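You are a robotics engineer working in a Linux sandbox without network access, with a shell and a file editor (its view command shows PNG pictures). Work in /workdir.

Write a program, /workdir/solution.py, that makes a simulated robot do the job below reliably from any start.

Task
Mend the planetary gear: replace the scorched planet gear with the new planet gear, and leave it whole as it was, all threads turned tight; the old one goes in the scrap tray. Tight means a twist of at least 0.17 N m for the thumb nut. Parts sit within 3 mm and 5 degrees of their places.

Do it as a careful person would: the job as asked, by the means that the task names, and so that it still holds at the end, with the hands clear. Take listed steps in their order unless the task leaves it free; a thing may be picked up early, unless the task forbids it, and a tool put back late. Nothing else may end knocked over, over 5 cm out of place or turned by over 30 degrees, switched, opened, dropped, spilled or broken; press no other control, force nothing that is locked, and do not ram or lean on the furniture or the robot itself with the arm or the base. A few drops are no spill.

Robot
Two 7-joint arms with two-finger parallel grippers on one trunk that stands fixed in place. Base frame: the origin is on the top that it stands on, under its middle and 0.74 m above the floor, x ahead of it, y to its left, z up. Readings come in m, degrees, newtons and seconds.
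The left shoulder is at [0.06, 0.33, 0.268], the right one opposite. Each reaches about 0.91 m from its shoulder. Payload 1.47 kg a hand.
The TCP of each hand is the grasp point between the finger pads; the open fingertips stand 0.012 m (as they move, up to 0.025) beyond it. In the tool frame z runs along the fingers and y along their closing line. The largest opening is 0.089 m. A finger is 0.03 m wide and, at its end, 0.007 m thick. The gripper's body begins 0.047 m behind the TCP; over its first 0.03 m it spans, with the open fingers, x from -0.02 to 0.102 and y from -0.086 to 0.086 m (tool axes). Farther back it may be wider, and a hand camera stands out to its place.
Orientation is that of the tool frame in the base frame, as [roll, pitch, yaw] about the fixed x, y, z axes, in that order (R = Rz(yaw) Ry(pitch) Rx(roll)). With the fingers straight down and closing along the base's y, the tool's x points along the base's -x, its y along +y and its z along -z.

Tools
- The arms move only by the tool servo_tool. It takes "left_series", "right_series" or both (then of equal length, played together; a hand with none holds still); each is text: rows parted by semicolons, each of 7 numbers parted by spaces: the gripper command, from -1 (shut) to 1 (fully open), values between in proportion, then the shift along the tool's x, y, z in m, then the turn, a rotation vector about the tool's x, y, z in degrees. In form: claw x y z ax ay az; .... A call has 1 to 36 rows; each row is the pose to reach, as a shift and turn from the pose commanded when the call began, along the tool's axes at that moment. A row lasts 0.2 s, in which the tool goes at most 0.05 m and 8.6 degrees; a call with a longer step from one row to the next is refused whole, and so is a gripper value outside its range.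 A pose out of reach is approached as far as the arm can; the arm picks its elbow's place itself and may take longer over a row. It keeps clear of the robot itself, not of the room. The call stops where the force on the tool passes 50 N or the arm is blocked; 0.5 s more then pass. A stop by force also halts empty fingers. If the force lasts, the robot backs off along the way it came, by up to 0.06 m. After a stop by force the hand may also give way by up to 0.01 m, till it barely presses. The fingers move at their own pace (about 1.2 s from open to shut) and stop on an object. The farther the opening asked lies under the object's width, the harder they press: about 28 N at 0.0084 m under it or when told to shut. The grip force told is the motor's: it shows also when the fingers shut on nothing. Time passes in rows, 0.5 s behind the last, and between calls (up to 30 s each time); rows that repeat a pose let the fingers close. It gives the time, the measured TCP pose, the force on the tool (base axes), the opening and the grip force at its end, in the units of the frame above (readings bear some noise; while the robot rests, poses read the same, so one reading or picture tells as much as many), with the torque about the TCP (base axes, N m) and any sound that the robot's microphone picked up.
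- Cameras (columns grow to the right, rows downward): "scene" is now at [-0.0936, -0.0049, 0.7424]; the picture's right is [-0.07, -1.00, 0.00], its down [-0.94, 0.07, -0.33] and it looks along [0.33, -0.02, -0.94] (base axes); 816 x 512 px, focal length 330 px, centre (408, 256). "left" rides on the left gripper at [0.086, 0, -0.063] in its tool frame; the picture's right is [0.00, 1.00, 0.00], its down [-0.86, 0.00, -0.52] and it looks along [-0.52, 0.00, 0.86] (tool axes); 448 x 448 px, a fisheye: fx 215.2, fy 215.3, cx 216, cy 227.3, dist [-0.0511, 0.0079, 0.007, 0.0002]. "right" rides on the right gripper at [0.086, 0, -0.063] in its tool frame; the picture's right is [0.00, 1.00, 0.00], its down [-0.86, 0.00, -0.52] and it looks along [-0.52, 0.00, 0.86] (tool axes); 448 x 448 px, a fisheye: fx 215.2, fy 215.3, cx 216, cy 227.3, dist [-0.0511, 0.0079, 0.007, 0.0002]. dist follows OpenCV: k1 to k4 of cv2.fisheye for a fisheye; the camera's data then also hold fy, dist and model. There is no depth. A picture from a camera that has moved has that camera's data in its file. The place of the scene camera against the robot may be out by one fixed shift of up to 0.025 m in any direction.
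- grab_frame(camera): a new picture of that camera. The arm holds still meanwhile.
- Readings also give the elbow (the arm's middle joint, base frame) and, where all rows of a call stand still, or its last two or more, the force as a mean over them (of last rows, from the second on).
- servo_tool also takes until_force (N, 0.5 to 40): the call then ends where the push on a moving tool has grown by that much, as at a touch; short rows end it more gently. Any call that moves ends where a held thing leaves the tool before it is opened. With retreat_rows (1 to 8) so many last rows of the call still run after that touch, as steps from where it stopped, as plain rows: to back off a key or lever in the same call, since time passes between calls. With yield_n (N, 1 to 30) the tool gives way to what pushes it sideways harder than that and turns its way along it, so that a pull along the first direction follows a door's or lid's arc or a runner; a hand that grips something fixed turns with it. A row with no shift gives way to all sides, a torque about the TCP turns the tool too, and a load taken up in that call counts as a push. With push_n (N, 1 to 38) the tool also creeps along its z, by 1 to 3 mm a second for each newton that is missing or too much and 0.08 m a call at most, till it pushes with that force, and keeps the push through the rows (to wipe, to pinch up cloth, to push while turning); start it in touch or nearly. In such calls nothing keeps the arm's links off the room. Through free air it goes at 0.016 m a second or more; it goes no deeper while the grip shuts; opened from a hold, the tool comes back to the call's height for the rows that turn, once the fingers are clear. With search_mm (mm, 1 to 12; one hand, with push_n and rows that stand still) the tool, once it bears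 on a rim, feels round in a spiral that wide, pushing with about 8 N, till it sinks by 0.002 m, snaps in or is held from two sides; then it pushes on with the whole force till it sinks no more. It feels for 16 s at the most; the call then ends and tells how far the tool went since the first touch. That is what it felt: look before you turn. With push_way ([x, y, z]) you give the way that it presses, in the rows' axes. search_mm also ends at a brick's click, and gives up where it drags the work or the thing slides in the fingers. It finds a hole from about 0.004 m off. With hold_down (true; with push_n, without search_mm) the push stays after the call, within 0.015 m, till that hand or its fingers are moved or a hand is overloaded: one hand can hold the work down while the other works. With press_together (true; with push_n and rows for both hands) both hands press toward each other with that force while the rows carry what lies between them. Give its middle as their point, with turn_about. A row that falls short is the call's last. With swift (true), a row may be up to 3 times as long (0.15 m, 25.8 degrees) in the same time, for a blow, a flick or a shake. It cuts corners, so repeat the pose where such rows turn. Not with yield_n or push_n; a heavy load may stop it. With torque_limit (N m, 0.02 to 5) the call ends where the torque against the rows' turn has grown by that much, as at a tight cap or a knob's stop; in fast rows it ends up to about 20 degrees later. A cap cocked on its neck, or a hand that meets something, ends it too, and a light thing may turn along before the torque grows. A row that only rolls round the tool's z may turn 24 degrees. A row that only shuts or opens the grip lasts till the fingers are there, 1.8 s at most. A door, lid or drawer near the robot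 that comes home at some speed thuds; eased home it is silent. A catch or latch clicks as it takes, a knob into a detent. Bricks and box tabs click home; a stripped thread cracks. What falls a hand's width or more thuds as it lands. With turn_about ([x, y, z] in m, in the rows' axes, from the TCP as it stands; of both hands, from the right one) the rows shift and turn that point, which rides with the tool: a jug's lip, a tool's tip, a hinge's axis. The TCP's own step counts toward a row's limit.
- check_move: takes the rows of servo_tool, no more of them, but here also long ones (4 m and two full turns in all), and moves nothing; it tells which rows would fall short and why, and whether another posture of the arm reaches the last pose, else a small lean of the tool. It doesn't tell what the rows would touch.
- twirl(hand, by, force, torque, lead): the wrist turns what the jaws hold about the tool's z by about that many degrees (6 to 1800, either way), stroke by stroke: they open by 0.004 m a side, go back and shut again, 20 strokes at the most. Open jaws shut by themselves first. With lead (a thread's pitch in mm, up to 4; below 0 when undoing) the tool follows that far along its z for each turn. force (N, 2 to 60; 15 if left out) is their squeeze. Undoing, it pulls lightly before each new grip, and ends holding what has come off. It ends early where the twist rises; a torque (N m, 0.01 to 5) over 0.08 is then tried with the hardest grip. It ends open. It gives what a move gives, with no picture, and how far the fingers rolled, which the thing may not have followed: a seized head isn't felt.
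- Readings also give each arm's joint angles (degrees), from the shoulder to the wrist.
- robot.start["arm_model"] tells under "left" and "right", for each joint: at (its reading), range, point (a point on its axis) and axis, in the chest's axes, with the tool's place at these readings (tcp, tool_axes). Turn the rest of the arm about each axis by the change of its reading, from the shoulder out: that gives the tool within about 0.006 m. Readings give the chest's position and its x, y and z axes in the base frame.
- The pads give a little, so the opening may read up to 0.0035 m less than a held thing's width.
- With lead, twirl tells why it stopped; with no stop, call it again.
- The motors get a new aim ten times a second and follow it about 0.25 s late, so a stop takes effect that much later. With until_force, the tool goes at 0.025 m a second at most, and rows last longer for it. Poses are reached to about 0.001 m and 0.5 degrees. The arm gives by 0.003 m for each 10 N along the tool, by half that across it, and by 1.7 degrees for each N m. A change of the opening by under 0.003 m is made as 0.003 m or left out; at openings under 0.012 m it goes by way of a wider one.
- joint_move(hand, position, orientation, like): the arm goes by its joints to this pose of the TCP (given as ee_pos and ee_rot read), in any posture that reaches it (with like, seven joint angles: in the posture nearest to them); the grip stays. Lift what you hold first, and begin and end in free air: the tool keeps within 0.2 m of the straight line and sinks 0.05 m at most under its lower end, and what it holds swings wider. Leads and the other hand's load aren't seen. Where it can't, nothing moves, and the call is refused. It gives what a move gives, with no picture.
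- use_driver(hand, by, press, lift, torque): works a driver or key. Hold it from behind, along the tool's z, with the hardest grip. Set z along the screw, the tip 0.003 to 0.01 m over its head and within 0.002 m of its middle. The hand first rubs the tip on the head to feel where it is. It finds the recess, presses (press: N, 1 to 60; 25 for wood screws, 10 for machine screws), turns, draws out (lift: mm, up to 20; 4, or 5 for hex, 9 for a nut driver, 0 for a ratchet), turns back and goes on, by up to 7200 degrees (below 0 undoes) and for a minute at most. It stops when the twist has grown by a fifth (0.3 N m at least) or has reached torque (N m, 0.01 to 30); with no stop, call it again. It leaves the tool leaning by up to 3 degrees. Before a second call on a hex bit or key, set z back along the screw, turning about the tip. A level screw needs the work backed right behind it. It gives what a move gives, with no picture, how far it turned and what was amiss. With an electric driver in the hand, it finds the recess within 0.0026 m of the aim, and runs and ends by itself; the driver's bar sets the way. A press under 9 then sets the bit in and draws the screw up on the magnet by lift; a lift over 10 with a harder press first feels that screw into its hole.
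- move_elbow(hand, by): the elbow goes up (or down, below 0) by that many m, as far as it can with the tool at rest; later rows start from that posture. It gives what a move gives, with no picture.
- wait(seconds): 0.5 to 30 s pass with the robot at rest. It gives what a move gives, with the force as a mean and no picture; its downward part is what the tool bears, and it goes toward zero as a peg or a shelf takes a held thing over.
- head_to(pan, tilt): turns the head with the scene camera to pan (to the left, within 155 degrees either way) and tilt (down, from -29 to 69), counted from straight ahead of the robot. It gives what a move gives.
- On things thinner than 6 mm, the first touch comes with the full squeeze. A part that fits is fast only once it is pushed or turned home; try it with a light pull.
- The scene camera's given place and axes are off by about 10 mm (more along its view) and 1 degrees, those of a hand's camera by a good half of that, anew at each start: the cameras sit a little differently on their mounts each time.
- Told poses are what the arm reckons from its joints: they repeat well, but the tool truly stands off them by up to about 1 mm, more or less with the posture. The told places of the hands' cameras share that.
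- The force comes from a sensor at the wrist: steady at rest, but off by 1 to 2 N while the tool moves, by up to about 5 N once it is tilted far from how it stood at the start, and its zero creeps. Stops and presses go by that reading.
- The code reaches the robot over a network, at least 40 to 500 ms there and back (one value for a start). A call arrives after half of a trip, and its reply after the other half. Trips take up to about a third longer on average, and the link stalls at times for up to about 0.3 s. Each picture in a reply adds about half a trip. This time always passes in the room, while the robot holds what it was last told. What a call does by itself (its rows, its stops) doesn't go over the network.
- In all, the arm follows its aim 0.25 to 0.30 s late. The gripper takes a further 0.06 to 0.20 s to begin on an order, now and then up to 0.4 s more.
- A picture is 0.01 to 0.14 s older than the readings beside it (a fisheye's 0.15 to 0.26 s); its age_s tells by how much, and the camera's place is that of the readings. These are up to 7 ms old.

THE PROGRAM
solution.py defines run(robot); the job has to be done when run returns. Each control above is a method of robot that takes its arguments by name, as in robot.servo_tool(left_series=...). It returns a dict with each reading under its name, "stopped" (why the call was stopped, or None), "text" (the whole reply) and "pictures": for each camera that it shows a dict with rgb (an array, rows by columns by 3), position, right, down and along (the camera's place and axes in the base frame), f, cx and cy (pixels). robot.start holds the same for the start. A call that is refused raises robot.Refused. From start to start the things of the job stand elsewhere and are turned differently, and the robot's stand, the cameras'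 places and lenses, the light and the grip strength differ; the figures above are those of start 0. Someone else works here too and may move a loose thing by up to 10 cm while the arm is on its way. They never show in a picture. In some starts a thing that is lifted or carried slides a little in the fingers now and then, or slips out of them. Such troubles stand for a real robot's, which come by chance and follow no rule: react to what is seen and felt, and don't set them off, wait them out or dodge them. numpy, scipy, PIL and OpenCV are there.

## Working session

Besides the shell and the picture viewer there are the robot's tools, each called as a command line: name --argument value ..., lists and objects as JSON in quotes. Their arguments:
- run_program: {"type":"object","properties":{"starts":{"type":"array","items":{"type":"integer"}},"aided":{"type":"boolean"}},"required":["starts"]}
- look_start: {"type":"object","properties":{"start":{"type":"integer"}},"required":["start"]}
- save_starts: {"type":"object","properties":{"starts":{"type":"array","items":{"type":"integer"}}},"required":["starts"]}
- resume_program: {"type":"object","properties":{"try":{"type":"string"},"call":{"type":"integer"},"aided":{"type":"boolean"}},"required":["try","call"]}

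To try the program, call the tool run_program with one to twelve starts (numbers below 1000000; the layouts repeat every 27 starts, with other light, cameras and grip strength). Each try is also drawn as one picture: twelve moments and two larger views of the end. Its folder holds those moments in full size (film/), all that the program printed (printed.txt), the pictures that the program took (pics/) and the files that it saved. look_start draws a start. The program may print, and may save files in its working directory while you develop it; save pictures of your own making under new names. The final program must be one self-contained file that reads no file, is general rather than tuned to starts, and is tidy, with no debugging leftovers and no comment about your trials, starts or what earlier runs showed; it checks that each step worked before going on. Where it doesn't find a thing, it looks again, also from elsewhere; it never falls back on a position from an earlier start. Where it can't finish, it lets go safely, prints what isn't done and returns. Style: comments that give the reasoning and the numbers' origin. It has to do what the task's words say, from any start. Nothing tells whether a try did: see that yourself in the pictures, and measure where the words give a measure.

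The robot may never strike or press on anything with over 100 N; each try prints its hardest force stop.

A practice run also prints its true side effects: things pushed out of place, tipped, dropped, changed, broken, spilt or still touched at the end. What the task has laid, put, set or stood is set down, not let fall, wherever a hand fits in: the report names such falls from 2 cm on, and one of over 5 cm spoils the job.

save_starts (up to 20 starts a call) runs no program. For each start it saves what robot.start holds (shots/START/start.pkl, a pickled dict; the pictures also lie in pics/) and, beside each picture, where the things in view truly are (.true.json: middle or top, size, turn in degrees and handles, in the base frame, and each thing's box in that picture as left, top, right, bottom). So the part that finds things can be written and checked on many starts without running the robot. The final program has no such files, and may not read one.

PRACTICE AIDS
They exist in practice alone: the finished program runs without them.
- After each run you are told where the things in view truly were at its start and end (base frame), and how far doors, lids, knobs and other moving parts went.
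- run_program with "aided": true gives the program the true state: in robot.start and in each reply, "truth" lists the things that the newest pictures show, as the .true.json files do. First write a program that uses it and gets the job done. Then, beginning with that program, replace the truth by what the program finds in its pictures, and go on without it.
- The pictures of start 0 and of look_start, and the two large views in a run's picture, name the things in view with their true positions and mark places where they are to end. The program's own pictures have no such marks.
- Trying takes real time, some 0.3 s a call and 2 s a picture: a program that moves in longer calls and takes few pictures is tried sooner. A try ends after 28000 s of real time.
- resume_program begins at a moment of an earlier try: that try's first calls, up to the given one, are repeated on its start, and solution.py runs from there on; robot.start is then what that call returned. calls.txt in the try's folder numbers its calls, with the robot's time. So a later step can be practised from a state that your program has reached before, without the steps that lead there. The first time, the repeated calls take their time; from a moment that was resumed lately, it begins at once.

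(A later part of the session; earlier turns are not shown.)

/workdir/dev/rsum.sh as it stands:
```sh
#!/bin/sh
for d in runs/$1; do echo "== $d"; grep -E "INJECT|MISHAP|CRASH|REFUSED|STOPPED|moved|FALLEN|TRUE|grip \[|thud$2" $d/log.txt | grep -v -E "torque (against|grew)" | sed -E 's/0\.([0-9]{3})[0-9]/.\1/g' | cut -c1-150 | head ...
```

run_program --starts '[80,103,82,84,87,88,90,91,92,93]'

```text
start 80: the program ran to its end; ended at 1158 s after 561 calls; force stops 0; side effects: none; picture: runs/042_start80/film.png
truly, at the start (base frame, m): ring gear middle [0.145, -0.035, 0.022], turned -180.0 degrees; planet gear middle [0.1, -0.035, 0.026], turned -170.0 degrees; planet gear middle [0.168, -0.074, 0.026], turned -50.0 degrees; planet gear middle [0.113, 0.105, 0.012], turned 109.0 degrees; sun gear middle [0.145, -0.035, 0.045], turned -180.0 degrees; planet carrier middle [0.134, -0.035, 0.049], turned 90.0 degrees; thumb nut middle [0.1, -0.035, 0.056], turned 90.0 degrees; thumb nut middle [0.167, -0.074, 0.056], turned 90.0 degrees; thumb nut middle [0.168, 0.004, 0.056], turned 90.0 degrees; hand wheel middle [0.145, -0.035, 0.078], turned -180.0 degrees; scorched planet gear middle [0.167, 0.004, 0.026], turned 70.0 degrees; scrap top [0.22, 0.24, 0.004], turned 90.0 degrees; scrap tray middle [0.22, 0.24, 0.012], turned 90.0 degrees
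truly, at the end (base frame, m): ring gear middle [0.145, -0.035, 0.022], turned -180.0 degrees; planet gear middle [0.1, -0.035, 0.026], turned -170.0 degrees; planet gear middle [0.167, -0.074, 0.026], turned -50.0 degrees; planet gear middle [0.167, 0.005, 0.026], turned 170.0 degrees; sun gear middle [0.145, -0.035, 0.045], turned -180.0 degrees; planet carrier middle [0.134, -0.035, 0.049], turned 91.0 degrees; thumb nut middle [0.1, -0.035, 0.056], turned -162.0 degrees; thumb nut middle [0.168, -0.074, 0.056], turned -80.0 degrees; thumb nut middle [0.167, 0.004, 0.056], turned -108.0 degrees; hand wheel middle [0.145, -0.035, 0.078], turned -180.0 degrees; scorched planet gear middle [0.217, 0.241, 0.016], turned 13.0 degrees; scrap top [0.22, 0.24, 0.004], turned 90.0 degrees; wheel middle [0.206, -0.86, 0.025], turned 180.0 degrees; spacer middle [0.195, -0.79, 0.027], turned 90.0 degrees; wheel chock middle [0.205, -0.86, 0.004], turned 90.0 degrees; gear motor middle [0.285, -0.857, 0.01], turned -90.0 degrees
The planetary gear is mended. Thumb nuts: 0.27 N m, 0.28 N m, 0.28 N m

start 103: the program ran to its end; ended at 1127 s after 589 calls; force stops 0; side effects: none; picture: runs/042_start103/film.png
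truly, at the start (base frame, m): ring gear middle [0.155, 0.035, 0.022], turned 0.0 degrees; planet gear middle [0.2, 0.035, 0.026], turned 10.0 degrees; planet gear middle [0.133, 0.074, 0.026], turned 130.0 degrees; planet gear middle [0.21, -0.113, 0.012], turned -23.0 degrees; sun gear middle [0.155, 0.035, 0.045], turned 0.0 degrees; planet carrier middle [0.166, 0.035, 0.049], turned -90.0 degrees; thumb nut middle [0.2, 0.035, 0.056], turned -90.0 degrees; thumb nut middle [0.133, 0.074, 0.056], turned -90.0 degrees; thumb nut middle [0.132, -0.004, 0.056], turned -90.0 degrees; hand wheel middle [0.155, 0.035, 0.078], turned 0.0 degrees; scorched planet gear middle [0.132, -0.004, 0.026], turned -110.0 degrees; scrap top [0.074, -0.147, 0.004], turned -2.0 degrees; leaflet middle [0.426, 0.116, 0.133], turned -105.0 degrees; scrap tray middle [0.074, -0.147, 0.012], turned -2.0 degrees
truly, at the end (base frame, m): ring gear middle [0.155, 0.035, 0.022], turned 0.0 degrees; planet gear middle [0.2, 0.035, 0.026], turned 10.0 degrees; planet gear middle [0.133, 0.074, 0.026], turned 129.0 degrees; planet gear middle [0.133, -0.004, 0.026], turned 30.0 degrees; sun gear middle [0.155, 0.035, 0.045], turned -1.0 degrees; planet carrier middle [0.167, 0.035, 0.049], turned -90.0 degrees; thumb nut middle [0.2, 0.035, 0.056], turned 13.0 degrees; thumb nut middle [0.133, 0.074, 0.056], turned -31.0 degrees; thumb nut middle [0.132, -0.004, 0.056], turned 58.0 degrees; hand wheel middle [0.155, 0.035, 0.078], turned 0.0 degrees; scorched planet gear middle [0.074, -0.148, 0.016], turned -170.0 degrees; scrap top [0.074, -0.147, 0.004], turned -2.0 degrees; leaflet middle [0.418, -0.935, 0.133], turned -90.0 degrees; vacuum gauge middle [0.21, -0.81, 0.018], turned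 -90.0 degrees; gauge stand middle [0.21, -0.81, 0.005], turned -90.0 degrees; leaflet middle [0.449, 0.995, 0.133], turned -90.0 degrees
The planetary gear is mended. Thumb nuts: 0.30 N m, 0.28 N m, 0.30 N m

start 82: the program ran to its end; ended at 1350 s after 819 calls; force stops 0; side effects: none; picture: runs/042_start82/film.png
truly, at the start (base frame, m): ring gear middle [0.145, 0.065, 0.022], turned -180.0 degrees; planet gear middle [0.1, 0.065, 0.026], turned -170.0 degrees; planet gear middle [0.168, 0.026, 0.026], turned -50.0 degrees; planet gear middle [0.2, 0.224, 0.012], turned -124.0 degrees; sun gear middle [0.145, 0.065, 0.045], turned -180.0 degrees; planet carrier middle [0.134, 0.065, 0.049], turned 90.0 degrees; thumb nut middle [0.1, 0.065, 0.056], turned 90.0 degrees; thumb nut middle [0.167, 0.026, 0.056], turned 90.0 degrees; thumb nut middle [0.168, 0.104, 0.056], turned 90.0 degrees; hand wheel middle [0.145, 0.065, 0.078], turned -180.0 degrees; scorched planet gear middle [0.167, 0.104, 0.026], turned 70.0 degrees; scrap top [0.22, 0.34, 0.004], turned 90.0 degrees; scrap tray middle [0.22, 0.34, 0.012], turned 90.0 degrees
truly, at the end (base frame, m): ring gear middle [0.144, 0.065, 0.022], turned -180.0 degrees; planet gear middle [0.1, 0.065, 0.026], turned -170.0 degrees; planet gear middle [0.167, 0.026, 0.026], turned -50.0 degrees; planet gear middle [0.167, 0.105, 0.026], turned -110.0 degrees; sun gear middle [0.145, 0.065, 0.045], turned -179.0 degrees; planet carrier middle [0.134, 0.065, 0.049], turned 90.0 degrees; thumb nut middle [0.1, 0.065, 0.056], turned 174.0 degrees; thumb nut middle [0.167, 0.026, 0.056], turned 113.0 degrees; thumb nut middle [0.167, 0.104, 0.056], turned -149.0 degrees; hand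 wheel middle [0.145, 0.065, 0.078], turned -180.0 degrees; scorched planet gear middle [0.223, 0.339, 0.016], turned 14.0 degrees; scrap top [0.22, 0.34, 0.004], turned 90.0 degrees; robot chassis middle [0.152, -0.895, 0.03], turned 90.0 degrees; gripper plate middle [0.185, 0.84, 0.024], turned 94.0 degrees; wheel middle [0.206, -0.76, 0.025], turned 180.0 degrees; adapter disc middle [0.29, 0.9, 0.007], turned 110.0 degrees
The planetary gear is mended. Thumb nuts: 0.31 N m, 0.30 N m, 0.31 N m

start 84: the program ran to its end; ended at 1154 s after 560 calls; force stops 0; side effects: none; picture: runs/042_start84/film.png
truly, at the start (base frame, m): ring gear middle [0.145, -0.035, 0.022], turned -180.0 degrees; planet gear middle [0.1, -0.035, 0.026], turned -170.0 degrees; planet gear middle [0.168, -0.074, 0.026], turned -50.0 degrees; planet gear middle [0.05, 0.123, 0.012], turned -21.0 degrees; sun gear middle [0.145, -0.035, 0.045], turned -180.0 degrees; planet carrier middle [0.134, -0.035, 0.049], turned 90.0 degrees; thumb nut middle [0.1, -0.035, 0.056], turned 90.0 degrees; thumb nut middle [0.167, -0.074, 0.056], turned 90.0 degrees; thumb nut middle [0.168, 0.004, 0.056], turned 90.0 degrees; hand wheel middle [0.145, -0.035, 0.078], turned -180.0 degrees; scorched planet gear middle [0.167, 0.004, 0.026], turned 70.0 degrees; scrap top [0.22, 0.24, 0.004], turned 90.0 degrees; scrap tray middle [0.22, 0.24, 0.012], turned 90.0 degrees
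truly, at the end (base frame, m): ring gear middle [0.145, -0.035, 0.022], turned -180.0 degrees; planet gear middle [0.1, -0.035, 0.026], turned -170.0 degrees; planet gear middle [0.168, -0.074, 0.026], turned -50.0 degrees; planet gear middle [0.168, 0.004, 0.026], turned 31.0 degrees; sun gear middle [0.145, -0.035, 0.045], turned 179.0 degrees; planet carrier middle [0.134, -0.035, 0.049], turned 90.0 degrees; thumb nut middle [0.1, -0.035, 0.056], turned -170.0 degrees; thumb nut middle [0.167, -0.074, 0.056], turned 114.0 degrees; thumb nut middle [0.167, 0.004, 0.056], turned 98.0 degrees; hand wheel middle [0.145, -0.035, 0.078], turned 180.0 degrees; scorched planet gear middle [0.217, 0.241, 0.016], turned 10.0 degrees; scrap top [0.22, 0.24, 0.004], turned 90.0 degrees; wheel middle [0.206, -0.86, 0.025], turned 180.0 degrees; spacer middle [0.195, -0.79, 0.027], turned 90.0 degrees; wheel chock middle [0.205, -0.86, 0.004], turned 90.0 degrees; gear motor middle [0.285, -0.857, 0.01], turned -90.0 degrees
The planetary gear is mended. Thumb nuts: 0.27 N m, 0.30 N m, 0.30 N m

start 87: the program ran to its end; ended at 1062 s after 542 calls; force stops 0; side effects: none; picture: runs/042_start87/film.png
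truly, at the start (base frame, m): ring gear middle [0.145, -0.035, 0.022], turned -180.0 degrees; planet gear middle [0.1, -0.035, 0.026], turned -170.0 degrees; planet gear middle [0.168, -0.074, 0.026], turned -50.0 degrees; planet gear middle [0.123, 0.099, 0.012], turned -75.0 degrees; sun gear middle [0.145, -0.035, 0.045], turned -180.0 degrees; planet carrier middle [0.134, -0.035, 0.049], turned 90.0 degrees; thumb nut middle [0.1, -0.035, 0.056], turned 90.0 degrees; thumb nut middle [0.167, -0.074, 0.056], turned 90.0 degrees; thumb nut middle [0.168, 0.004, 0.056], turned 90.0 degrees; hand wheel middle [0.145, -0.035, 0.078], turned -180.0 degrees; scorched planet gear middle [0.167, 0.004, 0.026], turned 70.0 degrees; scrap top [0.22, 0.24, 0.004], turned 90.0 degrees; scrap tray middle [0.22, 0.24, 0.012], turned 90.0 degrees
truly, at the end (base frame, m): ring gear middle [0.145, -0.035, 0.022], turned 180.0 degrees; planet gear middle [0.1, -0.035, 0.026], turned -170.0 degrees; planet gear middle [0.167, -0.074, 0.026], turned -50.0 degrees; planet gear middle [0.168, 0.004, 0.026], turned -10.0 degrees; sun gear middle [0.145, -0.035, 0.045], turned 180.0 degrees; planet carrier middle [0.134, -0.035, 0.049], turned 90.0 degrees; thumb nut middle [0.1, -0.035, 0.056], turned -164.0 degrees; thumb nut middle [0.168, -0.074, 0.056], turned -168.0 degrees; thumb nut middle [0.167, 0.004, 0.056], turned -101.0 degrees; hand wheel middle [0.145, -0.035, 0.078], turned 180.0 degrees; scorched planet gear middle [0.216, 0.238, 0.016], turned 10.0 degrees; scrap top [0.22, 0.24, 0.004], turned 90.0 degrees; wheel middle [0.206, -0.86, 0.025], turned 180.0 degrees; spacer middle [0.195, -0.79, 0.027], turned 90.0 degrees; wheel chock middle [0.205, -0.86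, 0.004], turned 90.0 degrees; gear motor middle [0.285, -0.857, 0.01], turned -90.0 degrees
The planetary gear is mended. Thumb nuts: 0.31 N m, 0.29 N m, 0.31 N m

start 88: the program ran to its end; ended at 1106 s after 548 calls; force stops 0; side effects: none; picture: runs/042_start88/film.png
truly, at the start (base frame, m): ring gear middle [0.145, -0.035, 0.022], turned -180.0 degrees; planet gear middle [0.1, -0.035, 0.026], turned -170.0 degrees; planet gear middle [0.168, -0.074, 0.026], turned -50.0 degrees; planet gear middle [0.07, 0.156, 0.012], turned -170.0 degrees; sun gear middle [0.145, -0.035, 0.045], turned -180.0 degrees; planet carrier middle [0.134, -0.035, 0.049], turned 90.0 degrees; thumb nut middle [0.1, -0.035, 0.056], turned 90.0 degrees; thumb nut middle [0.167, -0.074, 0.056], turned 90.0 degrees; thumb nut middle [0.168, 0.004, 0.056], turned 90.0 degrees; hand wheel middle [0.145, -0.035, 0.078], turned -180.0 degrees; scorched planet gear middle [0.167, 0.004, 0.026], turned 70.0 degrees; scrap top [0.288, 0.141, 0.004], turned 57.0 degrees; scrap tray middle [0.288, 0.141, 0.012], turned 57.0 degrees
truly, at the end (base frame, m): ring gear middle [0.145, -0.035, 0.022], turned -180.0 degrees; planet gear middle [0.1, -0.035, 0.026], turned -170.0 degrees; planet gear middle [0.168, -0.074, 0.026], turned -51.0 degrees; planet gear middle [0.167, 0.004, 0.026], turned -109.0 degrees; sun gear middle [0.145, -0.035, 0.045], turned 180.0 degrees; planet carrier middle [0.134, -0.035, 0.049], turned 89.0 degrees; thumb nut middle [0.1, -0.035, 0.056], turned 142.0 degrees; thumb nut middle [0.167, -0.074, 0.056], turned 59.0 degrees; thumb nut middle [0.167, 0.004, 0.056], turned -149.0 degrees; hand wheel middle [0.145, -0.035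, 0.078], turned -180.0 degrees; scorched planet gear middle [0.287, 0.142, 0.016], turned 11.0 degrees; scrap top [0.288, 0.141, 0.004], turned 57.0 degrees; wheel middle [0.206, -0.86, 0.025], turned 180.0 degrees; spacer middle [0.195, -0.79, 0.027], turned 90.0 degrees; wheel chock middle [0.205, -0.86, 0.004], turned 90.0 degrees; gear motor middle [0.285, -0.857, 0.01], turned -90.0 degrees
The planetary gear is mended. Thumb nuts: 0.28 N m, 0.27 N m, 0.28 N m

start 90: the program ran to its end; ended at 1049 s after 529 calls; force stops 0; side effects: none; picture: runs/042_start90/film.png
truly, at the start (base frame, m): ring gear middle [0.155, 0.035, 0.022], turned 0.0 degrees; planet gear middle [0.2, 0.035, 0.026], turned 10.0 degrees; planet gear middle [0.133, 0.074, 0.026], turned 130.0 degrees; planet gear middle [0.177, -0.119, 0.012], turned -37.0 degrees; sun gear middle [0.155, 0.035, 0.045], turned 0.0 degrees; planet carrier middle [0.166, 0.035, 0.049], turned -90.0 degrees; thumb nut middle [0.2, 0.035, 0.056], turned -90.0 degrees; thumb nut middle [0.133, 0.074, 0.056], turned -90.0 degrees; thumb nut middle [0.132, -0.004, 0.056], turned -90.0 degrees; hand wheel middle [0.155, 0.035, 0.078], turned 0.0 degrees; scorched planet gear middle [0.132, -0.004, 0.026], turned -110.0 degrees; scrap top [0.033, -0.184, 0.004], turned -98.0 degrees; leaflet middle [0.459, -0.041, 0.133], turned -84.0 degrees
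truly, at the end (base frame, m): ring gear middle [0.155, 0.035, 0.022], turned 0.0 degrees; planet gear middle [0.2, 0.035, 0.026], turned 10.0 degrees; planet gear middle [0.132, 0.074, 0.026], turned 130.0 degrees; planet gear middle [0.132, -0.004, 0.026], turned 31.0 degrees; sun gear middle [0.155, 0.035, 0.045], turned 0.0 degrees; planet carrier middle [0.166, 0.035, 0.049], turned -90.0 degrees; thumb nut middle [0.2, 0.035, 0.056], turned -39.0 degrees; thumb nut middle [0.133, 0.074, 0.056], turned -32.0 degrees; thumb nut middle [0.132, -0.004, 0.056], turned 29.0 degrees; hand wheel middle [0.155, 0.035, 0.078], turned 0.0 degrees; scorched planet gear middle [0.048, -0.15, 0.026], turned -160.0 degrees; scrap top [0.033, -0.184, 0.004], turned -98.0 degrees; leaflet middle [0.418, -0.935, 0.133], turned -90.0 degrees; vacuum gauge middle [0.21, -0.81, 0.018], turned -90.0 degrees; wheel middle [0.095, 0.86, 0.025], turned 0.0 degrees; spacer middle [0.105, 0.79, 0.027], turned -90.0 degrees
The planetary gear is mended. Thumb nuts: 0.30 N m, 0.29 N m, 0.28 N m

start 91: the program ran to its end; ended at 1139 s after 570 calls; force stops 0; side effects: none; picture: runs/042_start91/film.png
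truly, at the start (base frame, m): ring gear middle [0.145, 0.015, 0.022], turned -180.0 degrees; planet gear middle [0.1, 0.015, 0.026], turned -170.0 degrees; planet gear middle [0.168, -0.024, 0.026], turned -50.0 degrees; planet gear middle [0.292, 0.029, 0.012], turned 80.0 degrees; sun gear middle [0.145, 0.015, 0.045], turned -180.0 degrees; planet carrier middle [0.134, 0.015, 0.049], turned 90.0 degrees; thumb nut middle [0.1, 0.015, 0.056], turned 90.0 degrees; thumb nut middle [0.167, -0.024, 0.056], turned 90.0 degrees; thumb nut middle [0.168, 0.054, 0.056], turned 90.0 degrees; hand wheel middle [0.145, 0.015, 0.078], turned -180.0 degrees; scorched planet gear middle [0.167, 0.054, 0.026], turned 70.0 degrees; scrap top [0.175, 0.186, 0.004], turned -78.0 degrees; scrap tray middle [0.175, 0.186, 0.012], turned -78.0 degrees
truly, at the end (base frame, m): ring gear middle [0.144, 0.016, 0.022], turned 178.0 degrees; planet gear middle [0.1, 0.015, 0.026], turned -176.0 degrees; planet gear middle [0.167, -0.024, 0.026], turned -55.0 degrees; planet gear middle [0.168, 0.054, 0.026], turned 146.0 degrees; sun gear middle [0.145, 0.015, 0.045], turned -177.0 degrees; planet carrier middle [0.134, 0.015, 0.049], turned 90.0 degrees; thumb nut middle [0.1, 0.015, 0.056], turned -142.0 degrees; thumb nut middle [0.167, -0.024, 0.056], turned -165.0 degrees; thumb nut middle [0.167, 0.054, 0.056], turned 174.0 degrees; hand wheel middle [0.145, 0.015, 0.078], turned 180.0 degrees; scorched planet gear middle [0.176, 0.186, 0.016], turned 11.0 degrees; scrap top [0.175, 0.186, 0.004], turned -78.0 degrees; wheel middle [0.206, -0.81, 0.025], turned 180.0 degrees; robot chassis middle [0.152, -0.945, 0.03], turned 90.0 degrees; vacuum gauge middle [0.09, 0.86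, 0.018], turned 90.0 degrees; adapter disc middle [0.29, 0.85, 0.007], turned 110.0 degrees
The planetary gear is mended. Thumb nuts: 0.27 N m, 0.29 N m, 0.31 N m

start 92: the program ran to its end; ended at 1115 s after 622 calls; force stops 0; side effects: none; picture: runs/042_start92/film.png
truly, at the start (base frame, m): ring gear middle [0.155, 0.035, 0.022], turned 0.0 degrees; planet gear middle [0.2, 0.035, 0.026], turned 10.0 degrees; planet gear middle [0.132, 0.074, 0.026], turned 130.0 degrees; planet gear middle [0.158, -0.159, 0.012], turned -86.0 degrees; sun gear middle [0.155, 0.035, 0.045], turned 0.0 degrees; planet carrier middle [0.166, 0.035, 0.049], turned -90.0 degrees; thumb nut middle [0.2, 0.035, 0.056], turned -90.0 degrees; thumb nut middle [0.133, 0.074, 0.056], turned -90.0 degrees; thumb nut middle [0.132, -0.004, 0.056], turned -90.0 degrees; hand wheel middle [0.155, 0.035, 0.078], turned 0.0 degrees; scorched planet gear middle [0.133, -0.004, 0.026], turned -110.0 degrees; scrap top [0.007, -0.138, 0.004], turned -97.0 degrees; leaflet middle [0.467, -0.005, 0.133], turned -102.0 degrees
truly, at the end (base frame, m): ring gear middle [0.155, 0.035, 0.022], turned 0.0 degrees; planet gear middle [0.2, 0.035, 0.026], turned 10.0 degrees; planet gear middle [0.133, 0.074, 0.026], turned 130.0 degrees; planet gear middle [0.132, -0.004, 0.026], turned -30.0 degrees; sun gear middle [0.155, 0.035, 0.045], turned 0.0 degrees; planet carrier middle [0.166, 0.035, 0.049], turned -90.0 degrees; thumb nut middle [0.2, 0.035, 0.056], turned 4.0 degrees; thumb nut middle [0.133, 0.074, 0.056], turned -66.0 degrees; thumb nut middle [0.132, -0.004, 0.056], turned 40.0 degrees; hand wheel middle [0.155, 0.035, 0.078], turned 0.0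 degrees; scorched planet gear middle [0.005, -0.14, 0.016], turned -170.0 degrees; scrap top [0.007, -0.138, 0.004], turned -97.0 degrees; leaflet middle [0.419, -0.935, 0.133], turned -90.0 degrees; vacuum gauge middle [0.21, -0.81, 0.018], turned -90.0 degrees; spacer middle [0.105, 0.79, 0.027], turned -90.0 degrees; gauge stand middle [0.21, -0.81, 0.005], turned -90.0 degrees
The planetary gear is mended. Thumb nuts: 0.27 N m, 0.30 N m, 0.33 N m

start 93: the program ran to its end; ended at 1009 s after 537 calls; force stops 0; side effects: none; picture: runs/042_start93/film.png
truly, at the start (base frame, m): ring gear middle [0.145, -0.085, 0.022], turned -180.0 degrees; planet gear middle [0.1, -0.085, 0.026], turned -170.0 degrees; planet gear middle [0.168, -0.124, 0.026], turned -50.0 degrees; planet gear middle [0.245, 0.072, 0.012], turned -49.0 degrees; sun gear middle [0.145, -0.085, 0.045], turned -180.0 degrees; planet carrier middle [0.134, -0.085, 0.049], turned 90.0 degrees; thumb nut middle [0.1, -0.085, 0.056], turned 90.0 degrees; thumb nut middle [0.167, -0.124, 0.056], turned 90.0 degrees; thumb nut middle [0.168, -0.046, 0.056], turned 90.0 degrees; hand wheel middle [0.145, -0.085, 0.078], turned -180.0 degrees; scorched planet gear middle [0.167, -0.046, 0.026], turned 70.0 degrees; scrap top [0.22, 0.19, 0.004], turned 90.0 degrees; scrap tray middle [0.22, 0.19, 0.012], turned 90.0 degrees
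truly, at the end (base frame, m): ring gear middle [0.145, -0.085, 0.022], turned -180.0 degrees; planet gear middle [0.1, -0.085, 0.026], turned -170.0 degrees; planet gear middle [0.167, -0.124, 0.026], turned -50.0 degrees; planet gear middle [0.168, -0.046, 0.026], turned 11.0 degrees; sun gear middle [0.145, -0.085, 0.045], turned 180.0 degrees; planet carrier middle [0.134, -0.085, 0.049], turned 90.0 degrees; thumb nut middle [0.1, -0.085, 0.056], turned -170.0 degrees; thumb nut middle [0.167, -0.124, 0.056], turned 55.0 degrees; thumb nut middle [0.168, -0.046, 0.056], turned -6.0 degrees; hand wheel middle [0.145, -0.085, 0.078], turned 180.0 degrees; scorched planet gear middle [0.217, 0.191, 0.016], turned 10.0 degrees; scrap top [0.22, 0.19, 0.004], turned 90.0 degrees; wheel middle [0.206, -0.91, 0.025], turned 180.0 degrees; spacer middle [0.195, -0.84, 0.027], turned 90.0 degrees; spacer middle [0.195, -0.8, 0.027], turned 90.0 degrees; spacer middle [0.195, -0.76, 0.027], turned 90.0 degrees
The planetary gear is mended. Thumb nuts: 0.29 N m, 0.29 N m, 0.27 N m
```

```bash
cd /workdir && sh dev/rsum.sh '042_*' '' 12; grep -v margin runs/042_start90/log.txt | grep -A12 "gripped scorched" | cut -c1-170; grep -v margin runs/042_start91/log.txt | grep -A16 "picked new" | cut -c1-150; for d in runs/042*; do grep -c "probe hand wheel" $d/log.txt; done | tr '\n' ' '
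```

```text
== runs/042_start103
 514s c253 p33 MISHAP new planet Astray('the fingers are empty')
 546s c280 p39 FALLEN new planet [.200 -.181 .012] [.087 .003 1.00]
 552s c282 p39 grip [.200 -.181 .024 11.2 .000 .000] .024 [.001 -.000] 4.9405 .047
== runs/042_start80
 541s c252 p34 moved new planet [.112 .105] [.086 .164]
== runs/042_start82
 581s c352 p39 STOPPED servo_tool stopped in row 10 (right hand): the held thing left the tool; the commanded pose is now the measured one
 581s c352 p39 MISHAP carrier Astray('the fingers are empty')
 596s c367 p42 FALLEN carrier [.223 -.024 .022] [.086 -.087 0.99]
 606s c369 p42 grip [.227 -.027 .044 -33.8 -12.0 .000] .033 [-.001 .000] -5.0881 .030
 868s c542 p69 MISHAP thumb nut Astray('the thumb nut is not to be seen')
 882s c557 p72 FALLEN thumb nut [.170 -.076 .011] [-1.00 .078 .000]
 888s c559 p72 grip [.154 -.076 .030 .000 50.0 .000] .032 [-.014 -.000] -25.0000 .022
 909s c571 p73 MISHAP thumb nut Astray('the thumb nut is not seen to stand where it was put')
 926s c586 p76 FALLEN thumb nut [.175 -.092 .011] [.000 .000 1.0]
 931s c588 p76 grip [.175 -.092 .030 .000 .000 .000] .030 [.000 .000] .000 .022
== runs/042_start84
 929s c447 p55 MISHAP thumb nut Trouble('the thumb nut has slid in the fingers')
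== runs/042_start87
== runs/042_start88
 523s c248 p33 moved new planet [.069 .154] [.129 .191]
== runs/042_start90
 489s c231 p28 STOPPED servo_tool stopped in row 15 (left hand): the held thing left the tool; the commanded pose is now the measured one
 489s c231 p28 MISHAP scorched planet Astray('the fingers are empty')
== runs/042_start91
 549s c268 p35 MISHAP new planet Trouble('the new planet does not go home')
== runs/042_start92
 432s c207 p25 STOPPED servo_tool stopped in row 1 (left hand): the held thing left the tool; the commanded pose is now the measured one
 432s c207 p25 MISHAP carrier Astray('the fingers are empty')
 448s c222 p28 FALLEN carrier [.154 .035 .048] [.087 .000 1.00]
 592s c328 p46 MISHAP thumb nut OutOfReach('the arm fell short of its aim')
== runs/042_start93
 481s c228 p28 gripped scorched planet expected [0.0001 -0.0003] seen None above 0.0004
 489s c231 p28 STOPPED servo_tool stopped in row 15 (left hand): the held thing left the tool; the commanded pose is now the measured one
 489s c231 p28 MISHAP scorched planet Astray('the fingers are empty')
 494s c236 p29 in tray 1.1986
 509s c249 p32 picked new planet expected [0.0003 -0.0000] seen [0.0001 -0.0001]
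 515s c254 p33 hover new planet [0.0001 -0.0001] [-0.0001 0.0001] 0.0596
 515s c254 p33 planet turn -0.4766
 519s c256 p33 probe new planet [0.0000 0.0000] foot 0.0295 F [0.2000 -0.50 -0.2000]
 521s c257 p33 home new planet 0 -0.0004 F [-0.1000 -0.4000 0.70]
 523s c259 p34 train off -0.3126
 542s c274 p37 picked carrier expected [-0.0001 0.0000] seen [-0.0002 0.0001]
 550s c279 p38 hover carrier [-0.0002 0.0001] [-0.0002 -0.0001] 0.0809
 550s c279 p38 carrier turn -0.0893
 519s c251 p34 picked new planet expected [0.0004 0.0000] seen [0.0004 0.0003]
 525s c256 p35 hover new planet [0.0004 0.0003] [0.0003 0.0006] 0.0593
 525s c256 p35 planet turn -2.3338
 535s c261 p35 probe new planet [0.0000 0.0000] foot 0.0285 F [0.70 0.2000 0.60]
 536s c262 p35 home new planet 0 0.0043 F [0.60 0.1000 1.2]
 541s c264 p35 home new planet 5 0.0043 F [0.50 0.1000 1.4]
 545s c266 p35 home new planet 10 0.0043 F [-0.1000 0.50 1.5]
 549s c268 p35 home new planet 10 0.0043 F [0.0000 -0.1000 1.0]
 549s c268 p35 MISHAP new planet Trouble('the new planet does not go home')
 556s c272 p36 over spot new planet [0.3165 0.0509] -90.0000 0.0359
 560s c274 p36 set down new planet 0.0042 True
 564s c278 p37 parked ([0.3158 0.0506], 5.6336) [0.3166 0.0507] -90.1716
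 580s c291 p40 picked new planet expected [-0.0002 0.0000] seen [-0.0002 0.0003]
 587s c296 p41 hover new planet [-0.0002 0.0003] [-0.0002 0.0005] 0.0591
 587s c296 p41 planet turn -2.1711
 597s c301 p41 probe new planet [0.0000 0.0000] foot 0.0282 F [0.70 0.0000 0.4000]
 599s c302 p41 home new planet 0 0.0001 F [0.70 0.4000 0.60]
 600s c304 p42 train off 0.1432
 623s c319 p45 picked carrier expected [0.0002 -0.0000] seen [-0.0004 0.0003]
 630s c324 p46 hover carrier [-0.0004 0.0003] [-0.0002 0.0002] 0.0810
 630s c324 p46 carrier turn 3.6449
 639s c329 p46 probe carrier [0.0000 0.0000] foot 0.0652 F [0.60 0.0000 -0.4000]
 643s c331 p46 home carrier 0 -0.0003 F [0.50 -0.3000 -0.2000]
 647s c335 p47 fitted carrier 0.6449
 664s c348 p50 picked thumb nut expected [-0.0000 -0.0000] seen [-0.0001 0.0002]
 670s c353 p51 hover thumb nut [-0.0001 0.0002] [-0.0004 0.0001] 0.0592
 679s c358 p51 probe thumb nut [0.0000 0.0000] foot 0.0506 F [0.2000 -0.50 1.3]
 700s c367 p51 fast at 0.0020 -4.6000
 781s c392 p51 STOPPED servo_tool stopped in row 5 (right hand): the torque grew by the amount asked; the commanded pose is now the measured one
1 1 1 1 1 1 1 1 2 1 
```

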